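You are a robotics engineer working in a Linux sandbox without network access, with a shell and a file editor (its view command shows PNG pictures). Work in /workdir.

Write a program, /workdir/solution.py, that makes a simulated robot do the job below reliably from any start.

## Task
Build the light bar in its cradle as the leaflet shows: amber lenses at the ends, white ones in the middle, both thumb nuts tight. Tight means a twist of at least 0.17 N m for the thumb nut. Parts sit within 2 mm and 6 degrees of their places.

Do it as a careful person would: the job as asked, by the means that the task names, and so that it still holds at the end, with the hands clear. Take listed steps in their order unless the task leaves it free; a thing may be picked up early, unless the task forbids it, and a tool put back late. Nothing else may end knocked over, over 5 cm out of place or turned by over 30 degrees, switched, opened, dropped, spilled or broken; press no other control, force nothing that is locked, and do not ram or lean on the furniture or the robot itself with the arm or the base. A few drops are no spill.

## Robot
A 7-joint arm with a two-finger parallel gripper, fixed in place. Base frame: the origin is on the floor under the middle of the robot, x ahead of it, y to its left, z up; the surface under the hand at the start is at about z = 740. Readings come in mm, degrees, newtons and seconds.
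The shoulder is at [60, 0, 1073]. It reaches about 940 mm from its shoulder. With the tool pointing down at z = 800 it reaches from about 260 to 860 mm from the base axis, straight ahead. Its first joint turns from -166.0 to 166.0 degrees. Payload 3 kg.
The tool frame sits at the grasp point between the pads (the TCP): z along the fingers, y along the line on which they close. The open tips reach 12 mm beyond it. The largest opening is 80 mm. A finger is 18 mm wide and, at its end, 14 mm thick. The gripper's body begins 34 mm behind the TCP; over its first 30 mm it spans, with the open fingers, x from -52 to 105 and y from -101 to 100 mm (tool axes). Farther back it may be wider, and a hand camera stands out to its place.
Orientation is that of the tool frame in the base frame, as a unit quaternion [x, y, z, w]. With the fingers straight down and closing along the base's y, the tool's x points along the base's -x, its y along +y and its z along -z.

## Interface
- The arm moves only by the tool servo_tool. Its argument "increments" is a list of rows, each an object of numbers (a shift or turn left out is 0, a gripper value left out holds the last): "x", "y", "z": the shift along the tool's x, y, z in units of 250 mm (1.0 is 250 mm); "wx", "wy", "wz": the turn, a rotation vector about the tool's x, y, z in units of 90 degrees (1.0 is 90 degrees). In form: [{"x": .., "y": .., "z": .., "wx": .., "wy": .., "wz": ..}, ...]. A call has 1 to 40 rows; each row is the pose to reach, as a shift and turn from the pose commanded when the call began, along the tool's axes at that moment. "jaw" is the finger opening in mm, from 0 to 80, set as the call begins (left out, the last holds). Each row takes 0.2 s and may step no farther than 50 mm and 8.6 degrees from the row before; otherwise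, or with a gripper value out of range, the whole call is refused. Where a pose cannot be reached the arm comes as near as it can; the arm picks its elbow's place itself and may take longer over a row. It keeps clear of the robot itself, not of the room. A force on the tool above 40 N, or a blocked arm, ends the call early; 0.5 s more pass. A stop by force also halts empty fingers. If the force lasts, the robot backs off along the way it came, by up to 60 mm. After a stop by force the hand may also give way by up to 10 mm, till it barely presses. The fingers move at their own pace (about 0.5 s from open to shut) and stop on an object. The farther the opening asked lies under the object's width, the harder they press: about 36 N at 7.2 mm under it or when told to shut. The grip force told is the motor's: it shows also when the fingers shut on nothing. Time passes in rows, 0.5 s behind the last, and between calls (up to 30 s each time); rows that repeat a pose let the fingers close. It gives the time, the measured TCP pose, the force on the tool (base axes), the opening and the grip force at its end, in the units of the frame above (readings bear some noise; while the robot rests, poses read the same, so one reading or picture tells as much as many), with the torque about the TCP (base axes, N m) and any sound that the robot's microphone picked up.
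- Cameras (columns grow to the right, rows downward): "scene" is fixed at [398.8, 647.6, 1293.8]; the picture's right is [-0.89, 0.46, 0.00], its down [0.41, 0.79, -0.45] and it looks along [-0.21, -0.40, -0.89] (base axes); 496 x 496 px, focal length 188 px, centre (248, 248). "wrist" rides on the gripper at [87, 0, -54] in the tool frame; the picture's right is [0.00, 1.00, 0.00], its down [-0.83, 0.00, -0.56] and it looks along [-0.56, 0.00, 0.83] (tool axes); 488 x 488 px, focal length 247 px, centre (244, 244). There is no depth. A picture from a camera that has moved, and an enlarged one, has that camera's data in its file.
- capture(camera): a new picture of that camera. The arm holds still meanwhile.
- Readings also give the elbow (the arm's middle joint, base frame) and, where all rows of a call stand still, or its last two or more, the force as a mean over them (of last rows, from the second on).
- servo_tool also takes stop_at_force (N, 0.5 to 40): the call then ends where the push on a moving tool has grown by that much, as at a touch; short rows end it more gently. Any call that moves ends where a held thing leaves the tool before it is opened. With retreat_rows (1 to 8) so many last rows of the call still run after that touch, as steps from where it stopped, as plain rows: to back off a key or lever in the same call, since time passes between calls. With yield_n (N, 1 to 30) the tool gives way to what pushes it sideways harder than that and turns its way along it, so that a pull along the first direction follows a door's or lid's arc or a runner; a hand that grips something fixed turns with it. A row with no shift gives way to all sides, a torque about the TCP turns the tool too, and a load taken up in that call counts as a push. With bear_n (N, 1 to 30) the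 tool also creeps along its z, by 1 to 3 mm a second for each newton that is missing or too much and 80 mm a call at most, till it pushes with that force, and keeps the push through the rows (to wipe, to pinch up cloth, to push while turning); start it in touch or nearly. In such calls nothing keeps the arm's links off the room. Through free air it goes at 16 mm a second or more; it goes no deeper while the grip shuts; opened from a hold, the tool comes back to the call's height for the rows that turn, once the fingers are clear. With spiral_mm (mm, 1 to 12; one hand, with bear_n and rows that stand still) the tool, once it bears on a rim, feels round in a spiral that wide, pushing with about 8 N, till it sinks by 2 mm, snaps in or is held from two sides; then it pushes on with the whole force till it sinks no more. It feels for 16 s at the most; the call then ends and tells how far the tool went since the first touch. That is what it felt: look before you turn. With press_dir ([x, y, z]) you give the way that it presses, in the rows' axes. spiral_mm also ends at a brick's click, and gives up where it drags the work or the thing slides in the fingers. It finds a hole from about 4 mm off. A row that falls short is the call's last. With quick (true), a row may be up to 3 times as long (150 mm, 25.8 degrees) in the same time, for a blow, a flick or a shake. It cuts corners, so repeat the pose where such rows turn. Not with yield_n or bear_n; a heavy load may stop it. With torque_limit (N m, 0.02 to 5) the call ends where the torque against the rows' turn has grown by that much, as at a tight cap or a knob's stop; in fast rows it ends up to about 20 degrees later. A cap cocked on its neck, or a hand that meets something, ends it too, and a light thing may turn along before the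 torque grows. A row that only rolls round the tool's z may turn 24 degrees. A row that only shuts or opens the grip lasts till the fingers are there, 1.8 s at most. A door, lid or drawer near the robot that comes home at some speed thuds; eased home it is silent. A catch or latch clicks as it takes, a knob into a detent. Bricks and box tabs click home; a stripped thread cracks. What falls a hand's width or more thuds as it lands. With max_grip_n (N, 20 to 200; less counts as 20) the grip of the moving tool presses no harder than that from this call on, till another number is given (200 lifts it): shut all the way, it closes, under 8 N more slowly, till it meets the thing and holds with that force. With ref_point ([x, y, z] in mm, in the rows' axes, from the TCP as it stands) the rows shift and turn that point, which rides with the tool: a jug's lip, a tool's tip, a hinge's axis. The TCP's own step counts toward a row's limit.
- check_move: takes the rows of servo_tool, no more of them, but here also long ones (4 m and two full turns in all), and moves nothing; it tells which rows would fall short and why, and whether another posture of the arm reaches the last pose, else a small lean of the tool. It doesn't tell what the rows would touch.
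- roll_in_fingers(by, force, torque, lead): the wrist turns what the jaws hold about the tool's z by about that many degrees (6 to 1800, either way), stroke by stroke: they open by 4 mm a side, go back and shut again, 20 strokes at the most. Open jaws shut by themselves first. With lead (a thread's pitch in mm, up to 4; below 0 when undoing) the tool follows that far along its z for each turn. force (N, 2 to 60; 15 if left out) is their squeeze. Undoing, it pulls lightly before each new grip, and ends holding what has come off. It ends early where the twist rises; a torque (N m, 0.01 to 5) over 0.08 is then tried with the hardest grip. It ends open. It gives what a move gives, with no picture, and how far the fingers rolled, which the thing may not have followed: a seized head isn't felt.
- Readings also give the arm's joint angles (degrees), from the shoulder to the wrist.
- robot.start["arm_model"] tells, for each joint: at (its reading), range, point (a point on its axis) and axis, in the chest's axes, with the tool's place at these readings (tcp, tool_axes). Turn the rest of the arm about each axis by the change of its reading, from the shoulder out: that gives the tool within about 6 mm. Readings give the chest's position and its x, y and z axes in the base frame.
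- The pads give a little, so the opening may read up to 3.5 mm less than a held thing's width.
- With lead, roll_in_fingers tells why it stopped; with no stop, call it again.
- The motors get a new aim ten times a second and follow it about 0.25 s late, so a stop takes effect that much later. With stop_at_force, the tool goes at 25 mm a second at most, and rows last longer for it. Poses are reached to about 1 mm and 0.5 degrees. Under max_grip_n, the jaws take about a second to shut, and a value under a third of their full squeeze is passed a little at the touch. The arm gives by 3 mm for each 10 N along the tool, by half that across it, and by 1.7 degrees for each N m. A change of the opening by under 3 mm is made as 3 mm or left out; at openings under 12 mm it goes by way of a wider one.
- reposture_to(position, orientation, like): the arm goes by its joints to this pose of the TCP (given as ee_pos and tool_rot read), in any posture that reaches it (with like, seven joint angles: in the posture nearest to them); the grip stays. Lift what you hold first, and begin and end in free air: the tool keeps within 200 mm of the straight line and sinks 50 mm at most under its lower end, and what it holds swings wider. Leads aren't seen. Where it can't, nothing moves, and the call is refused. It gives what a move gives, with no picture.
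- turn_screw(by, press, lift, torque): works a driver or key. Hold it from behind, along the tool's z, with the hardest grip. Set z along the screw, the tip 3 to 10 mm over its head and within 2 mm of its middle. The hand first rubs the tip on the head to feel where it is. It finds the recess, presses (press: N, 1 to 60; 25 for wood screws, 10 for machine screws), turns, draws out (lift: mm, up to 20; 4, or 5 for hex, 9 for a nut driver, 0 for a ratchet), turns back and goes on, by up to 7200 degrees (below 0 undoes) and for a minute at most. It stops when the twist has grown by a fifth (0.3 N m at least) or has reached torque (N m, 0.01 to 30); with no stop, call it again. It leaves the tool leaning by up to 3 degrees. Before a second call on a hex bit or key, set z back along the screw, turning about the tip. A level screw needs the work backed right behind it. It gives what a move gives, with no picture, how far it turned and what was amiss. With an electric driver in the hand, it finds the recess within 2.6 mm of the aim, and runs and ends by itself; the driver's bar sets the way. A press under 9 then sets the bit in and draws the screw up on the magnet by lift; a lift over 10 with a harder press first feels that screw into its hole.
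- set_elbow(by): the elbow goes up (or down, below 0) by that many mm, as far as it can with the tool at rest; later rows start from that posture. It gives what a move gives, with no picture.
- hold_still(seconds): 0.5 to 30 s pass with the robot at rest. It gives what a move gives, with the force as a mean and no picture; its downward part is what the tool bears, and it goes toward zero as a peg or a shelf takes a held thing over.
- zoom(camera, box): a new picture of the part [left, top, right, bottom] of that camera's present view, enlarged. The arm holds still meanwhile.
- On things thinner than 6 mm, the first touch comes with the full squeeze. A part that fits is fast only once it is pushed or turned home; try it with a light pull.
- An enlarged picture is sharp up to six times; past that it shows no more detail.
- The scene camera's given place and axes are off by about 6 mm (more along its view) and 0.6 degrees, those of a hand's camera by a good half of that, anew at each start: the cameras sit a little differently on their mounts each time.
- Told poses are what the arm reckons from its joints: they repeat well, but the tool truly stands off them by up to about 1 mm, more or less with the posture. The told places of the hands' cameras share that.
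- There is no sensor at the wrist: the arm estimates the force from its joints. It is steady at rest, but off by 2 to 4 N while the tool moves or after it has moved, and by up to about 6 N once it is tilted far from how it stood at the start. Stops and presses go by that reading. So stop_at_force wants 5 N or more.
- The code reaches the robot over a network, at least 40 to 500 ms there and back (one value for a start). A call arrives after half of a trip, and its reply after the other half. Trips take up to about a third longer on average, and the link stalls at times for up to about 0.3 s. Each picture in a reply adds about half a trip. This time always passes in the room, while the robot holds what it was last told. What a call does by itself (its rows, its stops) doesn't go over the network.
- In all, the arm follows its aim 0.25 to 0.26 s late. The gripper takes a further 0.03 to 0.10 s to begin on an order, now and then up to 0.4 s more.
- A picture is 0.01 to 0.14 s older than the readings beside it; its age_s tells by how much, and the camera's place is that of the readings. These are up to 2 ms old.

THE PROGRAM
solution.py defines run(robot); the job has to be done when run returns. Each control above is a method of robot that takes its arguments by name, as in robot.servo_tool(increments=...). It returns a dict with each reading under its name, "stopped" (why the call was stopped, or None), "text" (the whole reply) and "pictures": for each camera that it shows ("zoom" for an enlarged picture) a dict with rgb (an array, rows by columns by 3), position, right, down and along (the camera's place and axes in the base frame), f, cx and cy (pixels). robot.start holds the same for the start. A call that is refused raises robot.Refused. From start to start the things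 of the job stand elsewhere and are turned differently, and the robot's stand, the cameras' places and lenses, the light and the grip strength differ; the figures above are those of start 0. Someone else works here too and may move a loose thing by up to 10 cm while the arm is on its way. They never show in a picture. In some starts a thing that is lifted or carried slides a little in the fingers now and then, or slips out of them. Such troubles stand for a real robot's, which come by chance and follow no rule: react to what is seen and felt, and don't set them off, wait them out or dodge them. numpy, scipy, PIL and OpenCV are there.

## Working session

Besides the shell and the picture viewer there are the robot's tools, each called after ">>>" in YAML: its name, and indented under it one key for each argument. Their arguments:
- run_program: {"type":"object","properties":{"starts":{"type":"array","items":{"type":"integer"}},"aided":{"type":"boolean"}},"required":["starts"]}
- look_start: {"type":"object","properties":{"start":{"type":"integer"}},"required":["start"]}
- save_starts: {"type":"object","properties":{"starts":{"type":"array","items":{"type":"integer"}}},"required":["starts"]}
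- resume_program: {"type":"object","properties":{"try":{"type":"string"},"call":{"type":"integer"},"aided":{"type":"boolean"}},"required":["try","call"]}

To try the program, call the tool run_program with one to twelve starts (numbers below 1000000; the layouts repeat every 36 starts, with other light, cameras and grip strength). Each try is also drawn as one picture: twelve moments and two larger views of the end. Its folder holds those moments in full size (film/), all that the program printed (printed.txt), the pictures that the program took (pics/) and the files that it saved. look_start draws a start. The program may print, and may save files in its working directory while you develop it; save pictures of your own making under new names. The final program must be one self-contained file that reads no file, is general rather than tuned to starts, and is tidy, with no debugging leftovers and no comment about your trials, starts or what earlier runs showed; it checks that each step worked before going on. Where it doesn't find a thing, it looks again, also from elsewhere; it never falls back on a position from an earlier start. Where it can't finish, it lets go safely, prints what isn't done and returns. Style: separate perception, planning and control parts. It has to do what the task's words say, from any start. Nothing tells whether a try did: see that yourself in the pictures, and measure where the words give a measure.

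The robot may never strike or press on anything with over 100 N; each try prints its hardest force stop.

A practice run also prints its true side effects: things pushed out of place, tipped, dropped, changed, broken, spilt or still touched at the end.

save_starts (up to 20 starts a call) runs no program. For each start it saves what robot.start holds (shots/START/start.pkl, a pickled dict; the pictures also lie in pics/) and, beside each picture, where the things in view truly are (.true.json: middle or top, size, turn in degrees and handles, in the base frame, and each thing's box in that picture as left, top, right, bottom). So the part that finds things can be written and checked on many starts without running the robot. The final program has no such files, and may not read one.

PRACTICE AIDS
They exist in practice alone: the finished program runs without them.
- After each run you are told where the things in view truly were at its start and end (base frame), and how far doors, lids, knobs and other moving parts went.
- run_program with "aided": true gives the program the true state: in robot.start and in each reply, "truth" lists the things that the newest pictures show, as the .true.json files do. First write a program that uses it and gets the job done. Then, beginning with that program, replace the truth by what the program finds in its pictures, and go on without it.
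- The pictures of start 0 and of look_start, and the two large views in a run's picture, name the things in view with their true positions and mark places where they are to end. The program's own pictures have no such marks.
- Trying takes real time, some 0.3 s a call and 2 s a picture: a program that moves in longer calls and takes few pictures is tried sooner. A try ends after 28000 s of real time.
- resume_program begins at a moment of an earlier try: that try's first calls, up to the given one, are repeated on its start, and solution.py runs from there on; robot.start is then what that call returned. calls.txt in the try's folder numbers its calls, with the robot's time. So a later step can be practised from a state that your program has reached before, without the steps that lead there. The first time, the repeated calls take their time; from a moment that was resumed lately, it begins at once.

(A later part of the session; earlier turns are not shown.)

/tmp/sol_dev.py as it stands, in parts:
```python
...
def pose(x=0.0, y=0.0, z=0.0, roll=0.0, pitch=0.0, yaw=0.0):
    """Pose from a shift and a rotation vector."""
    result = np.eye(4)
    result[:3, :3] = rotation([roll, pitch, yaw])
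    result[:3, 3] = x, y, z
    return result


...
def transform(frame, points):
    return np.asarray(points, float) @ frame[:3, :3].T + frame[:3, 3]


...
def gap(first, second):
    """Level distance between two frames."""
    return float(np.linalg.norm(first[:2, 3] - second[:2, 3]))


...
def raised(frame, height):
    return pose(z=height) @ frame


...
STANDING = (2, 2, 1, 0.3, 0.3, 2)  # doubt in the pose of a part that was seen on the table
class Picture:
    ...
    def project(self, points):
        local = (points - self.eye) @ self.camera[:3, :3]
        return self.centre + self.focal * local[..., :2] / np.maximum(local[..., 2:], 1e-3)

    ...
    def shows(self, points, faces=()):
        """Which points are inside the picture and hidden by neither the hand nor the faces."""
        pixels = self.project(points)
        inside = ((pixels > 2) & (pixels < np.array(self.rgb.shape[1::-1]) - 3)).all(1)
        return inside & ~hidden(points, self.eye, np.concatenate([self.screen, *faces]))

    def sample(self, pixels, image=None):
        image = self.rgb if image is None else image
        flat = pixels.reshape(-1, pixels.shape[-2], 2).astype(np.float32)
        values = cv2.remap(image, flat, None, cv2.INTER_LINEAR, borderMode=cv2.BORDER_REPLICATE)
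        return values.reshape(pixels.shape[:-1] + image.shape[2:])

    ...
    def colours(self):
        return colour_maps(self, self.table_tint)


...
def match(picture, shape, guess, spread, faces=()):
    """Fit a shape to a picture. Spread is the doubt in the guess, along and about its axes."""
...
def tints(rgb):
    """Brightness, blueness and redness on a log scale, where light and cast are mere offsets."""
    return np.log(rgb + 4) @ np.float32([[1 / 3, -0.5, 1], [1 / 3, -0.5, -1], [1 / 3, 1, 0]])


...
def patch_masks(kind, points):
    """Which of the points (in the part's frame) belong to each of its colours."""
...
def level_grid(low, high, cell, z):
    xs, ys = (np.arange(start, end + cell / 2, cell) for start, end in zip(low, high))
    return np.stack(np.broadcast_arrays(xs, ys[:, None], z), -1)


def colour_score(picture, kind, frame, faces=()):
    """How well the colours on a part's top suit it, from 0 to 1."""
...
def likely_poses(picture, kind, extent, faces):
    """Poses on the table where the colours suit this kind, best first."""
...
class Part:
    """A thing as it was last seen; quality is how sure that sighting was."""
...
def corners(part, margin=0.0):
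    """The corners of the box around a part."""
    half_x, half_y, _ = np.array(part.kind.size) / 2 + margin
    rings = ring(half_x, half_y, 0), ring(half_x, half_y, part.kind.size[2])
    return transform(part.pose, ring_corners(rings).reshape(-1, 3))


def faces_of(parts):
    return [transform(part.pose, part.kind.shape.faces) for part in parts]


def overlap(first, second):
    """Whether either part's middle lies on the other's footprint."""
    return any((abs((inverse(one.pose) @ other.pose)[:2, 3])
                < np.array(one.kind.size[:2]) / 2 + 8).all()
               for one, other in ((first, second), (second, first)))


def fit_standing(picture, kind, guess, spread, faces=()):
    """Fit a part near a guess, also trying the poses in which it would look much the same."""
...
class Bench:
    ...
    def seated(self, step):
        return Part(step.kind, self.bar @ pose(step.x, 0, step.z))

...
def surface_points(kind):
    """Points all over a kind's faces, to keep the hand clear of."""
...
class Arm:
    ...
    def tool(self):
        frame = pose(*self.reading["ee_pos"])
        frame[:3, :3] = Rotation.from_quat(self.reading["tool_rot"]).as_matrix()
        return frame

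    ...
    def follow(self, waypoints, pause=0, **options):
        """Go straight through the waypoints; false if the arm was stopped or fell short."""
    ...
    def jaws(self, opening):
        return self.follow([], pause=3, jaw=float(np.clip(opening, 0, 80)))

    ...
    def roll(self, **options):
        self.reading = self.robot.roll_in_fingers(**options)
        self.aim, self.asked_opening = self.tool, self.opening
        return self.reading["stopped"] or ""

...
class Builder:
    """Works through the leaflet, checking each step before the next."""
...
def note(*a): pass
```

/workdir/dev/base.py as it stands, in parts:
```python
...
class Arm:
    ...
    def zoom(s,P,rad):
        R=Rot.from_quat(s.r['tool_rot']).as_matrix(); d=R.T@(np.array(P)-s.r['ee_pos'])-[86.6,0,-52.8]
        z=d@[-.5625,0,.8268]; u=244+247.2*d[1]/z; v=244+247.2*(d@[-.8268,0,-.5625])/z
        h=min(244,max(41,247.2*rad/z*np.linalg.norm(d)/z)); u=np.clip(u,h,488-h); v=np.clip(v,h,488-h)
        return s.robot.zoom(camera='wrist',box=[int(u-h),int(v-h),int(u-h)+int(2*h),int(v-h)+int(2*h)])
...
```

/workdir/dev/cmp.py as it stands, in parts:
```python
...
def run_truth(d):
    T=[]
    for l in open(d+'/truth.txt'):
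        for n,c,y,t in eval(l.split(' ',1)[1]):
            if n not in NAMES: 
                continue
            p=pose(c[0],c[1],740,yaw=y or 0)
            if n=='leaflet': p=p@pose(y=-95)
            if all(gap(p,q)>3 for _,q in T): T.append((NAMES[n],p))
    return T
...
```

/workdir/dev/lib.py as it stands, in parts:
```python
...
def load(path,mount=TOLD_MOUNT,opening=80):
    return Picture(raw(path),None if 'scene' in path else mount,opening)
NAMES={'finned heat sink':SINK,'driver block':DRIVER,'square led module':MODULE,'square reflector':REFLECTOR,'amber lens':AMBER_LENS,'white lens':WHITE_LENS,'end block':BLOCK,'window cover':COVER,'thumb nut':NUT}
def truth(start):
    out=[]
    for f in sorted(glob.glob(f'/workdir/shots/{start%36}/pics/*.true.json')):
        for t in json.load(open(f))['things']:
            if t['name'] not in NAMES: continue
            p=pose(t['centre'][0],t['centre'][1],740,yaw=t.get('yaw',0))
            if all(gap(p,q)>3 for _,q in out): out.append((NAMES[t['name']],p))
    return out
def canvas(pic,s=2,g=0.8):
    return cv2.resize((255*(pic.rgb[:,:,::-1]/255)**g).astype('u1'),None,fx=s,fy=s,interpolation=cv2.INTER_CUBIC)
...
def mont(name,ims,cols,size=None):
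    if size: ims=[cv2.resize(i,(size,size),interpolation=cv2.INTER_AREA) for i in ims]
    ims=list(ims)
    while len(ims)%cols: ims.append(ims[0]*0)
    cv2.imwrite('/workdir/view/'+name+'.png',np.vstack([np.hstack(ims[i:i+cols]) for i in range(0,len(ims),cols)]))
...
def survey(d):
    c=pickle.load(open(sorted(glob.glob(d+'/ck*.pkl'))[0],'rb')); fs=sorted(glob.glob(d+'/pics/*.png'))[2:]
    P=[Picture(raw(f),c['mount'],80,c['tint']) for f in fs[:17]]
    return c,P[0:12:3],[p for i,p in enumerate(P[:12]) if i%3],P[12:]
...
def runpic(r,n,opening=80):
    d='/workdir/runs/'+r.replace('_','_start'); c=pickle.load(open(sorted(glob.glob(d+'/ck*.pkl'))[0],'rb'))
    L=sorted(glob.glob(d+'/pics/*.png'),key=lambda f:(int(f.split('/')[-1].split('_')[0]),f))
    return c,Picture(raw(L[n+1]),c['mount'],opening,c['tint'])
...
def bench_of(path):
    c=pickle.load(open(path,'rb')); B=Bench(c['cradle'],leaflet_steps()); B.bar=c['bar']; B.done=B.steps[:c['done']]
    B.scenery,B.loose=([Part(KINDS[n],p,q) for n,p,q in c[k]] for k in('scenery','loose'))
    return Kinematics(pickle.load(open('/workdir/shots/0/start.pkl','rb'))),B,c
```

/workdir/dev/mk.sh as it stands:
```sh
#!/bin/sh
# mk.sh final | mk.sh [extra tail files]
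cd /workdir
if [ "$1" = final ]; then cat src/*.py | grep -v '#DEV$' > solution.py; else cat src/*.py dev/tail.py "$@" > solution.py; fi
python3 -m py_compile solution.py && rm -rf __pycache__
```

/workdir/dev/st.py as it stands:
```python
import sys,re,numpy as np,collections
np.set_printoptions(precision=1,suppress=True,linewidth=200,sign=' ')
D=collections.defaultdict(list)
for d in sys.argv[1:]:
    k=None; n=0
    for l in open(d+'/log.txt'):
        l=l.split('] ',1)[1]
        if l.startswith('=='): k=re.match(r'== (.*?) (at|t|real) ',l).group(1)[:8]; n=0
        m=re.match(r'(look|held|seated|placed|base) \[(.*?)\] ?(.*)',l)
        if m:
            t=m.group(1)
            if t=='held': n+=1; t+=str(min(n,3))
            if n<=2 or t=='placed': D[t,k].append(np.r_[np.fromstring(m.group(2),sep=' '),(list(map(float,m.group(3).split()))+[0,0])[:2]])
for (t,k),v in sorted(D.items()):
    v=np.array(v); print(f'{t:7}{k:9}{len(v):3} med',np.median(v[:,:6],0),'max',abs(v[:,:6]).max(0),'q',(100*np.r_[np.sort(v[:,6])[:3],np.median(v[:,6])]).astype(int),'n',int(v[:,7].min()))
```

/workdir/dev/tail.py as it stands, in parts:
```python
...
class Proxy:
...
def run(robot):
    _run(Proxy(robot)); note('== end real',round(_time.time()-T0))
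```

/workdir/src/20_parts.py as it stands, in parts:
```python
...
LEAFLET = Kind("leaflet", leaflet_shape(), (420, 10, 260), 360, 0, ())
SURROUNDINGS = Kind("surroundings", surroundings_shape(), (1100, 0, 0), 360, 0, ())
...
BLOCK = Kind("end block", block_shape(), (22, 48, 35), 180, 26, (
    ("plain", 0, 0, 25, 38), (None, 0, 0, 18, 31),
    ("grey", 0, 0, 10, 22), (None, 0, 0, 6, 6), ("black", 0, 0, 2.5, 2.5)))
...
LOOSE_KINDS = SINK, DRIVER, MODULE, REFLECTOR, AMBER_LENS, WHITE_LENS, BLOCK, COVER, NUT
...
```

```bash
cd /workdir/dev && cat > t20.py <<'E'
from lib import *
K,B,c=bench_of('/workdir/runs/017_start20/ck214.pkl')
P=pose(576.5,-230.4,740,yaw=171); ims=[]
for n in list(range(1,13))+list(range(85,115)):
    c,p=runpic('017_20',n)
    if p.focal<300 or not p.shows(corners(Part(BLOCK,P))).all(): continue
    f=match(p,BLOCK.shape,P,(3,3,1,.3,.3,6)); lp=likely_poses(p,BLOCK,400,faces_of(B.scenery+B.built))
    print(n,round(f.support,2),f.pieces,round(colour_score(p,BLOCK,f.pose),2),[round(gap(x,P)) for x in lp], 'dist',round(np.linalg.norm(p.eye-P[:3,3])))
    pts=level_grid((-31,-44),(31,44),1.5,35).reshape(-1,3)
    print('    ',{k:round(float(p.sample(p.project(transform(f.pose,pts[m])),p.colours[k]).mean()),2) for k,m in patch_masks(BLOCK,pts).items()}, (tints(p.sample(p.project(transform(f.pose,pts[patch_masks(BLOCK,pts)['grey']]))))-c['tint']).mean(0))
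    im=canvas(p,1); ims.append(im)
mont('a',ims[:4],2)
E
python3 t20.py
```

```text
2 0.24 49 0.97 [2, 228, 23, 270] dist 382
     {'plain': 0.96, 'grey': 0.98, 'black': 0.97} [-0.45  0.18 -0.08]
101 0.2 45 0.96 [2] dist 380
     {'plain': 0.94, 'grey': 0.97, 'black': 0.98} [-0.5   0.18 -0.07]
```

View /workdir/view/a.png

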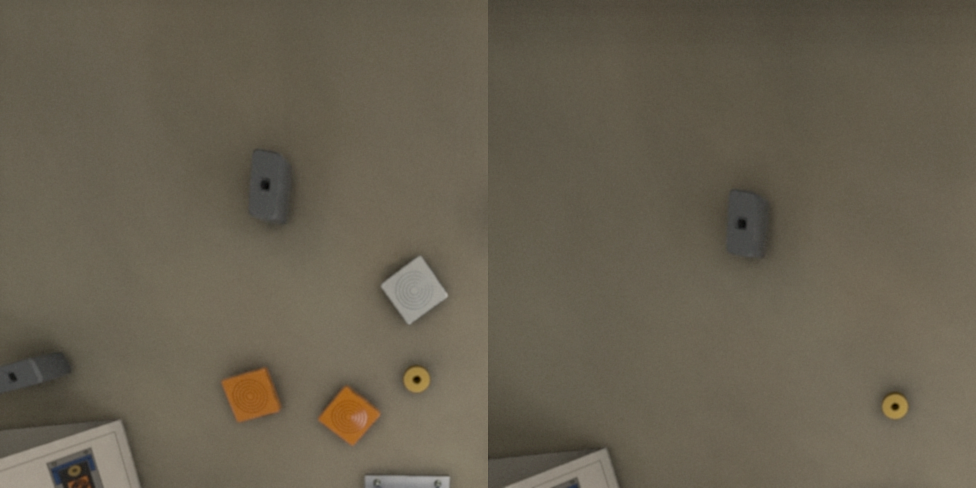

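```bash
cd /workdir/dev && cat t18.py | head -30; cat > t21.py <<'E'
from lib import *
from multiprocessing import Pool
def job(d):
    s=int(d.split('start')[1]); c,W,H,_=survey(d); K,B,_=bench_of(sorted(glob.glob(d+'/ck*.pkl'))[0]); out=[]
    B.scenery=[Part(SURROUNDINGS,c['cradle'])]+[p for p in B.scenery if p.kind is LEAFLET]
    faces=faces_of(B.scenery+B.built)
    for k in LOOSE_KINDS:
        for i,p in enumerate(W if k.long else H):
            spread = (8, 6, 1.5, 0.3, 0.3, 2) if k.long else (3, 3, 1, 0.3, 0.3, 6)
            for g in likely_poses(p,k,400.,faces):
                f=fit_standing(p,k,g,spread,faces)
                if f.pieces>=(50 if k.long else 15) and not any(overlap(Part(k,f.pose),o) for o in B.built): out.append((d[-12:],s,k.name,i,f.pose,f.support,colour_score(p,k,f.pose,faces)))
    return out
if __name__=='__main__':
    cv2.setNumThreads(1)
    R=Pool(2).map(job,sorted(glob.glob('/workdir/runs/01[67]_start*')))
    pickle.dump(sum(R,[]),open('/tmp/cands.pkl','wb'))
E
time OMP_NUM_THREADS=1 OPENBLAS_NUM_THREADS=1 python3 t21.py
```

```text
from lib import *
K,B,c=bench_of('/workdir/runs/016_start0/ck260.pkl'); p=B.stock(COVER)[0]
print(twist(inverse(B.cradle.pose)@p.pose),twist(inverse(B.cradle.pose)@B.scenery[1].pose))
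for o in grasp_options(COVER)[:60:2]:
    t=p.pose@o.tool; print(round(o.cost),tool_leans(t).round(),o.tool[:3,3].round(),[(q.kind.name[:5],round(clearance(t,63,cloud_of([q])),1)) for q in B.everything(p) if clearance(t,63,cloud_of([q]))<3]) if abs(o.tool[0,3])<3 else 0
for d in sorted(glob.glob('/workdir/runs/01[56]_*')):
    s=int(d.split('start')[1]); c,W,H,C=survey(d); B=Bench(c['cradle'],leaflet_steps()); 
    if d.split('/')[-1][:3]=='016' and s not in (0,21): continue
    B.scenery.append(find_leaflet(W,c['cradle'])); t=time.time(); B.spot(W,H)
    print(s,round(time.time()-t),len(B.loose),[(k.name[:7],round(float(min(p.quality for p in B.stock(k))),2)) if len(B.stock(k))==B.wanted(k) else (k.name,'MISSING') for k in LOOSE_KINDS if len(B.stock(k))<B.wanted(k) or B.stock(k)[-1].quality<.6],[(k.name,round(min(gap(q.pose,p) for q in B.stock(k)))) for k,p in truth(s) if B.stock(k) and min(gap(q.pose,p) for q in B.stock(k))>5],flush=True)
real	3m44.621s
user	7m2.764s
sys	0m1.040s
```

```bash
cd /workdir/dev && cat > t22.py <<'E'
from lib import *
import re,collections
C=pickle.load(open('/tmp/cands.pkl','rb'))
T={}
def tr(s):
    if s not in T:
        T[s]=[(k.name,p[:2,3]) for k,p in truth(s)]
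        for d in glob.glob(f'/workdir/runs/01[5-7]_start{s}'):
            l=[l for l in open(d+'/log.txt') if ' bench ' in l][0]
            T[s]+=[(n,np.array([x,y])) for n,x,y,q in eval(l.split('bench ')[1]) if n in('end block','thumb nut')]
    return T[s]
for k in LOOSE_KINDS:
    best=collections.defaultdict(list); F=[];O=[]
    for d,s,n,i,P,su,co in C:
        if n!=k.name: continue
        g=[(np.linalg.norm(P[:2,3]-xy),m,tuple((xy/20).round())) for m,xy in tr(s)]; same=[x for x in g if x[1]==n and x[0]<(20 if k.long else 8)]
        if same: best[d,same[0][2]].append((su*co,su,co))
        elif min(g)[0]<30 or k.long and any(x[1]==n and x[0]<160 for x in g): O.append((su,co,min(g)[1][:7]))
        else: F.append((su,co))
    b=np.array(sorted(max(v) for v in best.values())); F=np.array(F+[(0,0)])
    print(k.name,len(b),'true low',b[:4,1:].round(2).tolist(),'min colour',b[:,2].min().round(2))
    print('    false',len(F),F[np.argsort(-F.prod(1))[:4]].round(2).tolist(),'hi colour',F[np.argsort(-F[:,1])[:4]].round(2).tolist())
    print('    other',[(round(float(a),2),round(b,2),c) for a,b,c in sorted([o for o in O if o[2]!=k.name[:7]],key=lambda o:-o[0]*o[1])[:3]])
E
python3 t22.py; python3 st.py ../runs/017_* 2>&1 | cut -c1-170 | head -50
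```

```text
heat sink 24 true low [[0.69, 0.91], [0.76, 0.89], [0.8, 0.9], [0.78, 0.93]] min colour 0.89
    false 64 [[0.29, 0.81], [0.25, 0.84], [0.26, 0.69], [0.22, 0.8]] hi colour [[0.15, 0.95], [0.25, 0.84], [0.29, 0.81], [0.22, 0.8]]
    other [(0.22, 0.5, 'LED mod'), (0.18, 0.54, 'driver '), (0.21, 0.47, 'LED mod')]
driver block 24 true low [[0.7, 0.95], [0.77, 0.95], [0.78, 0.97], [0.79, 0.97]] min colour 0.94
    false 5 [[0.44, 0.55], [0.3, 0.61], [0.26, 0.61], [0.26, 0.39]] hi colour [[0.26, 0.61], [0.3, 0.61], [0.44, 0.55], [0.26, 0.39]]
    other [(0.41, 0.17, 'LED mod')]
LED module 96 true low [[0.76, 0.99], [0.77, 0.98], [0.77, 0.99], [0.78, 0.99]] min colour 0.94
    false 1 [[0, 0]] hi colour [[0, 0]]
    other []
reflector 96 true low [[0.61, 0.9], [0.65, 0.87], [0.6, 1.0], [0.69, 0.87]] min colour 0.87
    false 1214 [[0.35, 0.71], [0.33, 0.73], [0.31, 0.73], [0.3, 0.75]] hi colour [[0.26, 0.81], [0.26, 0.81], [0.26, 0.81], [0.23, 0.8]]
    other [(0.46, 0.82, 'LED mod'), (0.49, 0.77, 'LED mod'), (0.45, 0.83, 'LED mod')]
amber lens 48 true low [[0.53, 0.98], [0.53, 0.99], [0.54, 1.0], [0.58, 1.0]] min colour 0.88
    false 1 [[0, 0]] hi colour [[0, 0]]
    other []
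white lens 48 true low [[0.49, 0.99], [0.55, 1.0], [0.56, 1.0], [0.57, 1.0]] min colour 0.99
    false 518 [[0.43, 0.84], [0.37, 0.9], [0.39, 0.82], [0.38, 0.81]] hi colour [[0.16, 0.93], [0.28, 0.92], [0.34, 0.91], [0.31, 0.91]]
    other [(0.45, 0.7, 'reflect'), (0.51, 0.6, 'reflect'), (0.48, 0.62, 'reflect')]
end block 48 true low [[0.24, 0.97], [0.44, 0.85], [0.45, 0.88], [0.48, 0.88]] min colour 0.85
    false 995 [[0.44, 0.83], [0.39, 0.82], [0.41, 0.74], [0.46, 0.66]] hi colour [[0.44, 0.83], [0.34, 0.82], [0.31, 0.82], [0.39, 0.82]]
    other [(0.43, 0.73, 'reflect'), (0.39, 0.74, 'window '), (0.36, 0.81, 'window ')]
window cover 24 true low [[0.63, 0.59], [0.67, 0.59], [0.69, 0.59], [0.75, 0.55]] min colour 0.55
    false 84 [[0.5, 0.49], [0.43, 0.53], [0.43, 0.52], [0.34, 0.61]] hi colour [[0.28, 0.67], [0.31, 0.61], [0.34, 0.61], [0.33, 0.61]]
    other [(0.51, 0.67, 'heat si'), (0.48, 0.71, 'heat si'), (0.49, 0.69, 'heat si')]
thumb nut 48 true low [[0.62, 0.95], [0.6, 1.0], [0.62, 0.98], [0.64, 0.96]] min colour 0.93
    false 1 [[0, 0]] hi colour [[0, 0]]
    other [(0.49, 0.84, 'LED mod'), (0.48, 0.85, 'LED mod'), (0.48, 0.84, 'LED mod')]
base   amber le  24 med [-0.3  0.4  0.1  0.   0.   0.1] max [ 1.6  1.8  0.3  0.   0.   0.3] q [ 61  63  65  74] n 52
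base   reflecto  48 med [-0.1  0.1  0.1  0.   0.   0. ] max [ 0.7  0.4  0.2  0.   0.   0.4] q [ 68  77  77  83] n 30
base   white le  24 med [-0.2  0.3  0.1  0.   0.   0. ] max [ 0.9  0.7  0.3  0.   0.   0.2] q [ 57  59  63  76] n 42
held1  LED modu  48 med [ 0.1  0.   0.1 -0.1  0.   0.1] max [ 0.6  0.6  5.3  0.5  0.9  0.4] q [ 73  73  75  82] n 32
held1  amber le  24 med [ 0.   0.1  0.1  0.1  0.   0. ] max [ 0.3  0.5  6.1  0.7  0.5  0.5] q [ 56  63  64  72] n 52
held1  driver b  12 med [ 0.  -0.1 -0.  -0.   0.  -0. ] max [ 0.4  0.5  0.3  0.2  0.1  0.2] q [ 83  83  86  89] n 55
held1  end bloc  24 med [ 0.3 -0.1  0.1 -0.  -0.2 -0. ] max [ 7.   2.7  0.6  4.4  4.3  1.6] q [ 51  64  64  68] n 34
held1  heat sin  12 med [ 0.   0.  -0.3  0.1 -0.2 -0. ] max [ 0.6  0.6  0.8  0.5  0.3  0.2] q [ 65  75  75  77] n 83
held1  reflecto  48 med [-0.1  0.   0.2  0.   0.   0. ] max [ 0.7  0.7  3.6  0.3  0.3  0.3] q [ 72  72  72  81] n 36
held1  thumb nu  23 med [-0.  -0.1  0.   0.1 -0.   0. ] max [ 0.8  0.7  0.5  0.5  0.4  0.8] q [ 74  79  84  89] n 39
held1  white le  24 med [-0.  -0.1  0.1  0.   0.   0.1] max [ 0.8  0.7  2.   0.9  0.4  0.6] q [ 63  63  65  73] n 52
held1  window c  13 med [-0.3  0.   0.2  0.1  0.  -0. ] max [ 0.7  0.4  0.6  0.6  0.2  0.2] q [ 79  81  82  85] n 36
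held2  LED modu  48 med [ 0.   0.   0.1  0.  -0.1 -0. ] max [ 0.5  0.6  0.5  0.6  0.9  0.5] q [ 70  70  72  85] n 13
held2  amber le  24 med [ 0.1  0.   0.   0.   0.  -0. ] max [ 0.2  0.   0.2  0.2  0.1  0.5] q [ 53  62  63  68] n 48
held2  driver b  12 med [-0.1  0.   0.   0.   0.   0. ] max [ 0.1  0.   0.1  0.1  0.1  0.1] q [ 79  82  84  87] n 55
held2  end bloc  24 med [-0.1 -0.   0.1 -0.   0.1  0. ] max [ 1.3  0.7  3.2  0.5  5.1  0.6] q [ 49  53  56  63] n 23
held2  heat sin  12 med [-0.  -0.   0.  -0.1  0.  -0. ] max [ 0.2  0.3  0.1  0.8  0.7  0.1] q [ 64  72  75  78] n 83
held2  reflecto  48 med [ 0.  0.  0.  0. -0.  0.] max [ 0.2  0.6  3.2  0.3  0.3  0.3] q [ 71  73  74  81] n 38
held2  thumb nu  23 med [ 0.  -0.   0.1 -0.   0.   0. ] max [ 0.2  0.2  0.3  0.2  0.4  1. ] q [ 77  82  84  87] n 39
held2  white le  24 med [-0.   0.   0.  -0.   0.  -0.1] max [ 0.3  0.   3.6  0.1  1.3  0.5] q [ 57  59  61  70] n 48
held2  window c  13 med [-0.   0.  -0.   0.   0.1  0. ] max [ 0.2  0.1  0.1  0.3  0.2  0.1] q [ 83  83  84  87] n 31
look   LED modu  59 med [ 0.  -0.1  0.3  0.   0.   0. ] max [ 1.5  2.2  1.1  0.   0.1  1.8] q [ 11  15  16  95] n 43
look   amber le  25 med [ 0.2 -0.3 -0.2  0.   0.  -0. ] max [ 1.   1.1  0.6  0.2  0.1  0.8] q [ 70  71  71  79] n 64
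look   driver b  13 med [-0.1 -0.1  0.1  0.   0.  -0. ] max [ 0.9  1.2  0.5  0.1  0.1  2.7] q [  5  90  90  95] n 51
look   end bloc  33 med [-0.1 -0.   0.4  0.   0.   0.1] max [ 22.5   6.1   8.3   3.4  10.1  30.4] q [ 40  51  53  69] n 39
look   heat sin  13 med [-0.5 -0.4  0.1 -0.  -0.   0. ] max [ 1.6  0.9  1.7  0.2  0.2  0.1] q [ 85  85  86  90] n 133
look   reflecto  51 med [ 0.1 -0.3  0.4  0.   0.   0. ] max [ 1.6  1.5  1.3  0.2  0.1  0.6] q [ 68  73  75  81] n 54
look   thumb nu  24 med [ 0.2  0.1  0.3  0.  -0.   0. ] max [ 1.2  1.2  1.   0.1  0.1  0. ] q [ 70  71  73  78] n 51
look   white le  25 med [ 0.3 -0.3 -0.1  0.  -0.  -0.1] max [ 1.1  1.5  1.   0.1  0.1  0.5] q [ 11  71  73  82] n 64
look   window c  13 med [-0.1 -0.1  0.3  0.  -0.   0. ] max [ 1.4  0.9  1.3  0.   0.1  0.2] q [ 76  81  81  86] n 55
placed LED modu  48 med [-0.1  0.1  0.3  0.1  0.   0. ] max [ 0.7  0.6  1.2  0.7  0.5  0.4] q [ 74  76  76  86] n 36
placed amber le  30 med [-0.4  0.5  0.  -0.   0.   0.1] max [ 1.3  2.5  0.4  0.8  0.3  0.9] q [ 65  66  66  80] n 60
placed driver b  12 med [-0.2  0.3  0.1  0.1 -0.1  0. ] max [ 0.8  0.7  0.4  0.2  0.2  0.3] q [ 83  86  91  95] n 55
placed end bloc  24 med [-0.1  0.2  0.2 -0.1 -0.  -0. ] max [ 0.7  0.6  0.6  0.3  0.3  0.4] q [ 62  63  65  73] n 27
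placed heat sin  12 med [ 0.   0.2  0.2 -0.1  0.1  0. ] max [ 0.3  0.5  0.6  0.5  0.2  0.1] q [ 80  85  86  90] n 133
placed reflecto  48 med [-0.3  0.3  0.3  0.   0.1  0. ] max [ 1.1  0.9  0.8  0.4  0.3  0.4] q [ 65  67  71  78] n 56
placed thumb nu 129 med [ 0.  -0.1  3.1  0.   0.   0. ] max [ 1.4  0.9  6.6  0.5  0.6  5.9] q [ 64  66  69  82] n 52
placed white le  24 med [-0.5  0.3  0.   0.1  0.1 -0. ] max [ 1.   1.1  0.3  0.4  0.3  0.4] q [ 71  71  75  80] n 60
placed window c 107 med [-0.1  0.3  0.4 -0.1 -0.   0. ] max [ 5.1  2.2  7.   3.1  2.7  0.8] q [ 28  28  32  72] n 14
seated LED modu  47 med [-0.1  0.   0.2  0.  -0.   0. ] max [ 1.2  0.6  0.8  0.7  0.7  0.7] q [ 0  0  0  0] n 0
seated amber le  24 med [-0.2  0.2  0.4  0.1  0.   0. ] max [ 1.   0.8  1.1  0.3  0.3  0.6] q [ 0  0  0  0] n 0
seated driver b  12 med [-0.2  0.2  0.1  0.1  0.1  0.1] max [ 0.5  0.6  0.4  0.2  0.3  0.3] q [ 0  0  0  0] n 0
seated end bloc  18 med [-0.1  0.2  0.3  0.   0.1  0. ] max [ 0.8  0.9  0.5  0.5  0.6  0.5] q [ 0  0  0  0] n 0
seated heat sin  12 med [ 0.2 -0.1 -0.1 -0.1 -0.1  0. ] max [ 0.4  0.6  3.1  0.6  1.   0.1] q [ 0  0  0  0] n 0
seated reflecto  45 med [-0.2  0.4 -0.2  0.   0.   0.1] max [ 0.7  1.1  1.3  0.5  0.4  0.3] q [ 0  0  0  0] n 0
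seated thumb nu  22 med [ 0.1 -0.2  6.2  0.  -0.1 -0.1] max [ 0.4  0.6  9.3  0.2  0.3  1.1] q [ 0  0  0  0] n 0
seated white le  24 med [-0.1  0.3  0.1 -0.1  0.  -0.1] max [ 1.   1.   2.1  0.5  1.1  0.5] q [ 0  0  0  0] n 0
seated window c  13 med [-0.1  0.5  0.1  0.1  0.  -0.1] max [ 0.8  1.   0.4  0.3  0.2  0.3] q [ 0  0  0  0] n 0
```

```bash
cd /workdir/dev && cat > t23.py <<'E'
from lib import *
import re,collections
def shares(p,k,P,faces):
    pts=transform(P,surface_points(k)); pts=pts[p.shows(pts,[transform(P,k.shape.faces),*faces])]
    return [p.sample(p.project(pts),p.colours[h]).mean() for h in('amber','yellow','blue','neutral','plain')]
R=collections.defaultdict(list)
for d in sorted(glob.glob('/workdir/runs/01[67]_start*')):
    r=d.split('/')[-1].replace('start',''); TR={int(l.split()[0]):eval(l[l.index('['):]) for l in open(d+'/truth.txt')}; n=-1; first=True
    for l in open(d+'/log.txt'):
        m=re.match(r'\[(\d+) p(\d+)\] (\S+)',l)
        if not m: continue
        if m[3]=='==' and 'end real' not in l: K,B,c=bench_of(d+f'/ck{int(m[1]):03d}.pkl'); st=[s for s in B.steps if f'== {s} t' in l][0]; first=True
        if m[3]=='grasp':
            xy=np.array(l.split('[')[2].split(']')[0].split(),float); ts=[t for t in TR.get(int(m[2]),[]) if NAMES.get(t[0]) is st.kind and np.linalg.norm(np.array(t[1][:2])-xy)<4]
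            if ts:
                _,p=runpic(r,int(m[2])); f=match(p,st.kind.shape,pose(*xy,740,yaw=ts[0][2] or 0),STANDING); R['look',st.kind.name].append(shares(p,st.kind,f.pose,faces_of(B.built)))
        if m[3]=='placed' and first:
            first=False; _,p=runpic(r,int(m[2]),st.kind.size[1]+9); P=B.seated(st).pose@pose(*map(float,l.split('[')[2].split(']')[0].split()))
            R['placed',st.kind.name].append(shares(p,st.kind,P,faces_of(B.built)))
for k,v in sorted(R.items()): v=np.array(v); print(k,len(v),'min',v.min(0),'max',v.max(0))
E
python3 t23.py
```

```text
Traceback (most recent call last):
  File "/workdir/dev/t23.py", line 16, in <module>
    _,p=runpic(r,int(m[2])); f=match(p,st.kind.shape,pose(*xy,740,yaw=ts[0][2] or 0),STANDING); R['look',st.kind.name].append(shares(p,st.kind,f.pose,faces_of(B.built)))
                                                                                                                              ~~~~~~^^^^^^^^^^^^^^^^^^^^^^^^^^^^^^^^^^^^
  File "/workdir/dev/t23.py", line 5, in shares
    return [p.sample(p.project(pts),p.colours[h]).mean() for h in('amber','yellow','blue','neutral','plain')]
            ~~~~~~~~^^^^^^^^^^^^^^^^^^^^^^^^^^^^^
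  File "/tmp/sol_dev.py", line 403, in sample
    flat = pixels.reshape(-1, pixels.shape[-2], 2).astype(np.float32)
           ~~~~~~~~~~~~~~^^^^^^^^^^^^^^^^^^^^^^^^^
ValueError: cannot reshape array of size 0 into shape (0,2)
```

```bash
cd /workdir/dev && sed -i 's/    return \[p.sample/    if len(pts)<10: print("few",k.name,r,m[2]); return [np.nan]*5\n    return [p.sample/; s/v.min(0)/np.nanmin(v,0)/; s/v.max(0)/np.nanmax(v,0)/' t23.py && python3 t23.py 2>&1 | tail -30
```

```text
few amber lens 017_0 84
('look', 'LED module') 114 min [0.   0.06 0.   0.48 0.18] max [0.   0.12 0.01 0.81 0.61]
('look', 'amber lens') 45 min [0.9  0.   0.   0.   0.02] max [0.96 0.04 0.   0.   0.06]
('look', 'driver block') 24 min [0.   0.01 0.51 0.3  0.  ] max [0.   0.01 0.67 0.46 0.08]
('look', 'end block') 26 min [0.   0.   0.   0.64 0.1 ] max [0.   0.   0.02 0.91 0.41]
('look', 'heat sink') 24 min [0.   0.   0.   0.8  0.11] max [0.01 0.01 0.   0.89 0.22]
('look', 'reflector') 97 min [0.   0.   0.   0.36 0.4 ] max [0.01 0.01 0.   0.69 0.69]
('look', 'white lens') 44 min [0.  0.  0.  0.8 0.1] max [0.   0.   0.   0.93 0.26]
('look', 'window cover') 20 min [0.   0.   0.   0.56 0.34] max [0.02 0.01 0.   0.63 0.42]
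('placed', 'LED module') 95 min [0.   0.09 0.   0.74 0.02] max [0.   0.17 0.09 0.91 0.2 ]
('placed', 'amber lens') 43 min [0.84 0.01 0.   0.02 0.01] max [0.94 0.05 0.07 0.1  0.07]
('placed', 'driver block') 24 min [0.   0.01 0.63 0.26 0.  ] max [0.   0.01 0.72 0.34 0.01]
('placed', 'end block') 42 min [0.   0.   0.01 0.62 0.09] max [0.13 0.01 0.05 0.88 0.28]
('placed', 'heat sink') 24 min [0.   0.   0.01 0.89 0.04] max [0.   0.   0.03 0.95 0.07]
('placed', 'reflector') 91 min [0.01 0.02 0.   0.59 0.17] max [0.03 0.05 0.13 0.81 0.36]
('placed', 'thumb nut') 39 min [0.14 0.65 0.   0.   0.  ] max [0.34 0.81 0.   0.04 0.07]
('placed', 'white lens') 44 min [0.   0.   0.   0.92 0.  ] max [0.   0.   0.05 1.   0.06]
('placed', 'window cover') 22 min [0.09 0.   0.01 0.63 0.13] max [0.15 0.   0.06 0.72 0.2 ]
```

```bash
cd /workdir && cat > dev/e7.py <<'E'

def run(robot):
    st=robot.start; robot=Proxy(robot); robot.start=pickle.load(open('/workdir/shots/0/start.pkl','rb')); b=Builder(robot); a=b.arm; a.reading=st; a.aim=a.tool
    tx=lambda:[l for l in a.reading['text'].split('\n') if l.split(':')[0] in('torque','fingers rolled','strokes','stopped','ee_pos')]
    def yaw():
        r=robot.zoom(camera='wrist',box=[144,200,344,400]); t=min((t for t in r['truth'] if t['name']=='thumb nut'),key=lambda t:np.linalg.norm(np.array(t['centre'])-a.tool[:3,3])); return t.get('yaw')
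    def steps(tag,n,d,look=False):
        out=[]
        for i in range(n):
            a.follow([a.aim@pose(yaw=d)]); out.append((a.reading['torque'][2],yaw()) if look else a.reading['torque'][2])
        note(tag,out,a.reading['finger_force'])
    def centre():
        a.jaws(36); a.follow([a.aim@pose(yaw=-np.clip(a.reading['joint angles'][6],-150,150))]); note('j7',a.reading['joint angles'][6],yaw())
    note(yaw()); a.roll(by=500,force=60,torque=0.2,lead=1.0); note(tx(),yaw())
    centre(); steps('open+',12,2); steps('open-',12,-2); a.jaws(0); steps('shut+',16,2,True); steps('shut+',12,3)
    for t in (.2,.24,.27,.3):
        a.roll(by=120,force=60,torque=t,lead=1.0); note(t,tx(),yaw())
    centre(); a.follow([raised(a.aim,823-a.aim[2,3])]); a.jaws(0); steps('shut-',25,-2,True)
E
dev/mk.sh dev/e7.py; grep -n "roll_in" runs/017_start10/calls.txt | head -3 | cut -c1-100; grep -n "roll_in" runs/017_start15/calls.txt | head -3 | cut -c1-100
```

```text
259:259 602.9 s roll_in_fingers
262:262 674.5 s roll_in_fingers
265:265 741.6 s roll_in_fingers
246:246 547.8 s roll_in_fingers
249:249 617.5 s roll_in_fingers
252:252 685.9 s roll_in_fingers
```

>>> resume_program:
  try: "017_start10"
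  call: 264
  aided: true

```text
start 10: the program crashed; ended at 677 s after 1 calls; force stops 0; side effects: none; picture: runs/018_start10/film.png
truly, at the start (base frame, mm): finned heat sink middle [301.0, 183.0, 776.0], turned -90.0 degrees; driver block middle [410.0, -80.0, 753.0], turned -141.0 degrees; square led module middle [565.0, 389.0, 747.0], turned 8.0 degrees; square reflector middle [463.0, 426.0, 748.0], turned 115.0 degrees; amber lens middle [396.0, -188.0, 746.0], turned -65.0 degrees; square led module middle [380.0, 464.0, 747.0], turned 130.0 degrees; square reflector middle [724.0, 345.0, 748.0], turned 136.0 degrees; white lens middle [384.0, -257.0, 746.0], turned -9.0 degrees; square led module middle [547.0, 548.0, 747.0], turned -179.0 degrees; square reflector middle [304.0, 500.0, 748.0], turned 107.0 degrees; white lens middle [485.0, -215.0, 746.0], turned -67.0 degrees; square led module middle [377.0, 301.0, 747.0], turned -168.0 degrees; square reflector middle [477.0, 504.0, 748.0], turned 55.0 degrees; amber lens middle [589.0, -190.0, 746.0], turned 118.0 degrees; window cover middle [603.0, 141.0, 759.0], turned -93.0 degrees; end block middle [307.0, -100.0, 758.0], turned 82.0 degrees
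truly, at the end (base frame, mm): finned heat sink middle [462.0, 150.0, 782.0], turned 90.0 degrees; amber lens middle [463.0, 52.0, 798.0], turned -90.0 degrees; white lens middle [463.0, 105.0, 798.0], turned -180.0 degrees; white lens middle [462.0, 195.0, 798.0], turned 0.0 degrees; amber lens middle [463.0, 247.0, 798.0], turned -90.0 degrees; window cover middle [462.0, 149.0, 790.0], turned 90.0 degrees; end block middle [463.0, 286.0, 788.0], turned -90.0 degrees; thumb nut middle [462.0, 287.0, 814.0], turned -65.0 degrees; thumb nut middle [623.0, -57.0, 746.0], turned 62.0 degrees; leaflet middle [759.0, 77.0, 873.0], turned -90.0 degrees
Traceback (most recent call last):
  File "solution.py", line 1882, in run
    note(yaw()); a.roll(by=500,force=60,torque=0.2,lead=1.0); note(tx(),yaw())
         ~~~^^
  File "solution.py", line 1874, in yaw
    r=robot.zoom(camera='wrist',box=[144,200,344,400]); t=min((t for t in r['truth'] if t['name']=='thumb nut'),key=lambda t:np.linalg.norm(np.array(t['centre'])-a.tool[:3,3])); return t.get('yaw')
                                                          ~~~^^^^^^^^^^^^^^^^^^^^^^^^^^^^^^^^^^^^^^^^^^^^^^^^^^^^^^^^^^^^^^^^^^^^^^^^^^^^^^^^^^^^^^^^^^^^^^^^^^^^^^^^^^^^^^^^^^^
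ValueError: min() iterable argument is empty
```

>>> resume_program:
  try: "017_start15"
  call: 251
  aided: true

```text
start 15: the program crashed; ended at 619 s after 1 calls; force stops 0; side effects: none; picture: runs/019_start15/film.png
truly, at the start (base frame, mm): finned heat sink middle [332.0, 189.0, 776.0], turned -102.0 degrees; driver block middle [346.0, -19.0, 753.0], turned -104.0 degrees; square led module middle [310.0, 487.0, 747.0], turned 28.0 degrees; square reflector middle [458.0, 584.0, 748.0], turned -27.0 degrees; amber lens middle [388.0, -209.0, 746.0], turned -59.0 degrees; square led module middle [397.0, 437.0, 747.0], turned 96.0 degrees; square reflector middle [573.0, 438.0, 748.0], turned 114.0 degrees; white lens middle [305.0, -145.0, 746.0], turned 11.0 degrees; square led module middle [502.0, 487.0, 747.0], turned -108.0 degrees; square reflector middle [553.0, 612.0, 748.0], turned 17.0 degrees; white lens middle [467.0, -86.0, 746.0], turned -93.0 degrees; square led module middle [700.0, 550.0, 747.0], turned -168.0 degrees; square reflector middle [685.0, 480.0, 748.0], turned -105.0 degrees; amber lens middle [497.0, -154.0, 746.0], turned -61.0 degrees; window cover middle [565.0, 218.0, 759.0], turned -95.0 degrees; end block middle [676.0, -229.0, 758.0], turned -39.0 degrees
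truly, at the end (base frame, mm): finned heat sink middle [462.0, 200.0, 782.0], turned 90.0 degrees; amber lens middle [464.0, 297.0, 798.0], turned -180.0 degrees; white lens middle [463.0, 245.0, 798.0], turned -90.0 degrees; window cover middle [463.0, 200.0, 790.0], turned 90.0 degrees; end block middle [463.0, 337.0, 788.0], turned 90.0 degrees; thumb nut middle [462.0, 337.0, 814.0], turned -66.0 degrees; leaflet middle [755.0, 157.0, 873.0], turned -96.0 degrees
Traceback (most recent call last):
  File "solution.py", line 1882, in run
    note(yaw()); a.roll(by=500,force=60,torque=0.2,lead=1.0); note(tx(),yaw())
         ~~~^^
  File "solution.py", line 1874, in yaw
    r=robot.zoom(camera='wrist',box=[144,200,344,400]); t=min((t for t in r['truth'] if t['name']=='thumb nut'),key=lambda t:np.linalg.norm(np.array(t['centre'])-a.tool[:3,3])); return t.get('yaw')
                                                          ~~~^^^^^^^^^^^^^^^^^^^^^^^^^^^^^^^^^^^^^^^^^^^^^^^^^^^^^^^^^^^^^^^^^^^^^^^^^^^^^^^^^^^^^^^^^^^^^^^^^^^^^^^^^^^^^^^^^^^
ValueError: min() iterable argument is empty
```

```bash
cd /workdir/runs; cat 018*/log.txt 019*/log.txt | cut -c1-600
```

```text
(no output)
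```

```bash
cd /workdir && python3 - <<'E'
s=open('dev/e7.py').read()
i=s.index("        r=robot.zoom"); j=s.index("    def steps")
s=s[:i]+"""        for cam in CAMS[:]:
            ts=[t for t in robot.capture(camera=cam)['truth'] if t['name']=='thumb nut' and np.linalg.norm(np.array(t['centre'])-a.tool[:3,3])<30]
            if ts: return ts[0].get('yaw')
            CAMS.reverse()
"""+s[j:]+"CAMS=['wrist','scene']\n"
open('dev/e7.py','w').write(s)
E
dev/mk.sh dev/e7.py
```

```text
(no output)
```

>>> resume_program:
  try: "017_start10"
  call: 264
  aided: true

```text
start 10: the program ran to its end; ended at 854 s after 138 calls; force stops 0; side effects: wl nut0 is still touched; picture: runs/020_start10/film.png
truly, at the start (base frame, mm): finned heat sink middle [301.0, 183.0, 776.0], turned -90.0 degrees; driver block middle [410.0, -80.0, 753.0], turned -141.0 degrees; square led module middle [565.0, 389.0, 747.0], turned 8.0 degrees; square reflector middle [463.0, 426.0, 748.0], turned 115.0 degrees; amber lens middle [396.0, -188.0, 746.0], turned -65.0 degrees; square led module middle [380.0, 464.0, 747.0], turned 130.0 degrees; square reflector middle [724.0, 345.0, 748.0], turned 136.0 degrees; white lens middle [384.0, -257.0, 746.0], turned -9.0 degrees; square led module middle [547.0, 548.0, 747.0], turned -179.0 degrees; square reflector middle [304.0, 500.0, 748.0], turned 107.0 degrees; white lens middle [485.0, -215.0, 746.0], turned -67.0 degrees; square led module middle [377.0, 301.0, 747.0], turned -168.0 degrees; square reflector middle [477.0, 504.0, 748.0], turned 55.0 degrees; amber lens middle [589.0, -190.0, 746.0], turned 118.0 degrees; window cover middle [603.0, 141.0, 759.0], turned -93.0 degrees; end block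 middle [307.0, -100.0, 758.0], turned 82.0 degrees
truly, at the end (base frame, mm): finned heat sink middle [462.0, 150.0, 782.0], turned 90.0 degrees; white lens middle [461.0, 197.0, 798.0], turned 0.0 degrees; amber lens middle [462.0, 248.0, 798.0], turned -89.0 degrees; window cover middle [462.0, 150.0, 790.0], turned 90.0 degrees; end block middle [462.0, 287.0, 788.0], turned -90.0 degrees; thumb nut middle [462.0, 287.0, 814.0], turned -73.0 degrees; leaflet middle [759.0, 77.0, 873.0], turned -90.0 degrees
```

>>> resume_program:
  try: "017_start15"
  call: 251
  aided: true

```text
start 15: the program ran to its end; ended at 798 s after 138 calls; force stops 0; side effects: wl nut0 is still touched; picture: runs/021_start15/film.png
truly, at the start (base frame, mm): finned heat sink middle [332.0, 189.0, 776.0], turned -102.0 degrees; driver block middle [346.0, -19.0, 753.0], turned -104.0 degrees; square led module middle [310.0, 487.0, 747.0], turned 28.0 degrees; square reflector middle [458.0, 584.0, 748.0], turned -27.0 degrees; amber lens middle [388.0, -209.0, 746.0], turned -59.0 degrees; square led module middle [397.0, 437.0, 747.0], turned 96.0 degrees; square reflector middle [573.0, 438.0, 748.0], turned 114.0 degrees; white lens middle [305.0, -145.0, 746.0], turned 11.0 degrees; square led module middle [502.0, 487.0, 747.0], turned -108.0 degrees; square reflector middle [553.0, 612.0, 748.0], turned 17.0 degrees; white lens middle [467.0, -86.0, 746.0], turned -93.0 degrees; square led module middle [700.0, 550.0, 747.0], turned -168.0 degrees; square reflector middle [685.0, 480.0, 748.0], turned -105.0 degrees; amber lens middle [497.0, -154.0, 746.0], turned -61.0 degrees; window cover middle [565.0, 218.0, 759.0], turned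 -95.0 degrees; end block middle [676.0, -229.0, 758.0], turned -39.0 degrees
truly, at the end (base frame, mm): finned heat sink middle [462.0, 200.0, 782.0], turned 90.0 degrees; amber lens middle [463.0, 298.0, 799.0], turned -180.0 degrees; white lens middle [462.0, 246.0, 799.0], turned -90.0 degrees; window cover middle [462.0, 200.0, 790.0], turned 90.0 degrees; thumb nut middle [462.0, 337.0, 814.0], turned -85.0 degrees; leaflet middle [755.0, 157.0, 873.0], turned -96.0 degrees
```

```bash
cd /workdir/runs; cat 020*/log.txt 021*/log.txt | cut -c1-600
```

```text
[1 p1] -65.0
[3 p2] ['ee_pos: [462.1, 286.8, 823.3]', 'torque: [0.05, 0.21, 0.07]', 'fingers rolled: 1.0', 'strokes: 2', 'stopped: the twist at the wrist rose to the torque asked for'] -77.0
[6 p3] j7 -2.9 -77.0
[18 p3] open+ [0.18, 0.17, 0.2, 0.14, 0.07, 0.07, 0.03, 0.02, 0.11, 0.08, -0.02, 0.15] 0.0
[30 p3] open- [0.14, 0.01, 0.07, 0.11, 0.14, 0.09, 0.06, 0.08, 0.15, 0.14, 0.12, 0.1] 0.1
[63 p19] shut+ [(0.07, -77.0), (0.14, -77.0), (0.29, -77.0), (0.4, -79.0), (0.38, -80.0), (0.35, -82.0), (0.52, -83.0), (0.57, -85.0), (0.67, -86.0), (0.39, -86.0), (0.42, -86.0), (0.34, -87.0), (0.3, -87.0), (0.16, -87.0), (0.33, -87.0), (0.29, -87.0)] 35.0
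[75 p19] shut+ [0.21, 0.22, 0.09, 0.19, 0.07, 0.22, 0.35, 0.52, 0.41, 0.42, 0.46, 0.32] 35.0
[77 p20] 0.2 ['ee_pos: [462.2, 287.2, 823.2]', 'torque: [0.19, 0.22, 0.1]', 'fingers rolled: 21.0', 'strokes: 2', 'stopped: the twist at the wrist rose to the torque asked for'] -88.0
[79 p21] 0.24 ['ee_pos: [461.7, 287.2, 823.1]', 'torque: [0.14, 0.32, 0.02]', 'fingers rolled: 1.0', 'strokes: 2', 'stopped: the twist at the wrist rose to the torque asked for'] -89.0
[81 p22] 0.27 ['ee_pos: [461.4, 287.6, 823.0]', 'torque: [-0.07, 0.23, 0.06]', 'fingers rolled: 0.0', 'strokes: 2', 'stopped: the twist at the wrist rose to the torque asked for'] -89.0
[83 p23] 0.3 ['ee_pos: [461.2, 288.2, 823.1]', 'torque: [-0.22, 0.25, 0.15]', 'fingers rolled: 1.0', 'strokes: 2', 'stopped: the twist at the wrist rose to the torque asked for'] -89.0
[86 p24] j7 8.9 -89.0
[138 p49] shut- [(-0.21, -88.0), (-0.19, -88.0), (-0.13, -88.0), (-0.13, -88.0), (-0.1, -87.0), (-0.12, -87.0), (-0.1, -87.0), (0.03, -87.0), (-0.01, -87.0), (-0.05, -87.0), (-0.05, -87.0), (-0.08, -87.0), (0.01, -87.0), (0.12, -87.0), (0.03, -87.0), (-0.07, -87.0), (-0.02, -87.0), (-0.3, -86.0), (-0.32, -86.0), (-0.28, -84.0), (-0.17, -82.0), (-0.21, -80.0), (-0.17, -78.0), (-0.1, -76.0), (-0.09, -73.0)] 35.0
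[1 p1] -66.0
[3 p2] ['ee_pos: [462.0, 338.4, 824.3]', 'torque: [0.06, 0.15, -0.13]', 'fingers rolled: 2.0', 'strokes: 2', 'stopped: the twist at the wrist rose to the torque asked for'] -82.0
[6 p3] j7 -2.6 -82.0
[18 p3] open+ [-0.02, -0.13, -0.06, -0.13, -0.04, -0.02, -0.08, -0.12, -0.13, -0.06, -0.06, 0.03] 0.1
[30 p3] open- [0.03, -0.08, -0.12, -0.05, -0.17, -0.02, -0.04, -0.02, -0.05, -0.07, -0.12, -0.16] 0.1
[63 p19] shut+ [(-0.04, -82.0), (-0.18, -82.0), (-0.04, -82.0), (-0.27, -82.0), (0.02, -82.0), (0.23, -82.0), (0.12, -82.0), (0.03, -84.0), (0.21, -85.0), (0.15, -85.0), (0.12, -85.0), (0.01, -86.0), (0.03, -86.0), (0.09, -86.0), (0.06, -86.0), (0.05, -86.0)] 21.3
[75 p19] shut+ [-0.04, -0.14, 0.0, 0.06, 0.03, -0.04, -0.02, 0.16, 0.24, 0.21, 0.07, 0.12] 21.3
[77 p20] 0.2 ['ee_pos: [461.8, 337.9, 824.3]', 'torque: [0.11, -0.09, -0.08]', 'fingers rolled: 21.0', 'strokes: 2', 'stopped: the twist at the wrist rose to the torque asked for'] -87.0
[79 p21] 0.24 ['ee_pos: [461.2, 338.5, 824.4]', 'torque: [0.0, 0.03, 0.04]', 'fingers rolled: 120.0', 'strokes: 2'] -87.0
[81 p22] 0.27 ['ee_pos: [461.3, 337.6, 824.4]', 'torque: [-0.11, -0.09, -0.09]', 'fingers rolled: 120.0', 'strokes: 3'] -88.0
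[83 p23] 0.3 ['ee_pos: [461.2, 338.0, 824.9]', 'torque: [-0.06, -0.08, -0.04]', 'fingers rolled: 120.0', 'strokes: 2'] -89.0
[86 p24] j7 9.1 -89.0
[138 p49] shut- [(-0.23, -88.0), (-0.01, -88.0), (-0.12, -88.0), (-0.19, -88.0), (-0.13, -88.0), (0.01, -88.0), (-0.14, -88.0), (-0.1, -88.0), (0.0, -88.0), (-0.08, -88.0), (0.04, -88.0), (0.07, -88.0), (-0.19, -88.0), (-0.35, -88.0), (-0.48, -88.0), (-0.28, -86.0), (-0.25, -86.0), (-0.27, -85.0), (-0.21, -85.0), (-0.23, -85.0), (-0.43, -85.0), (-0.08, -85.0), (-0.12, -85.0), (-0.11, -85.0), (-0.18, -85.0)] 20.9
```

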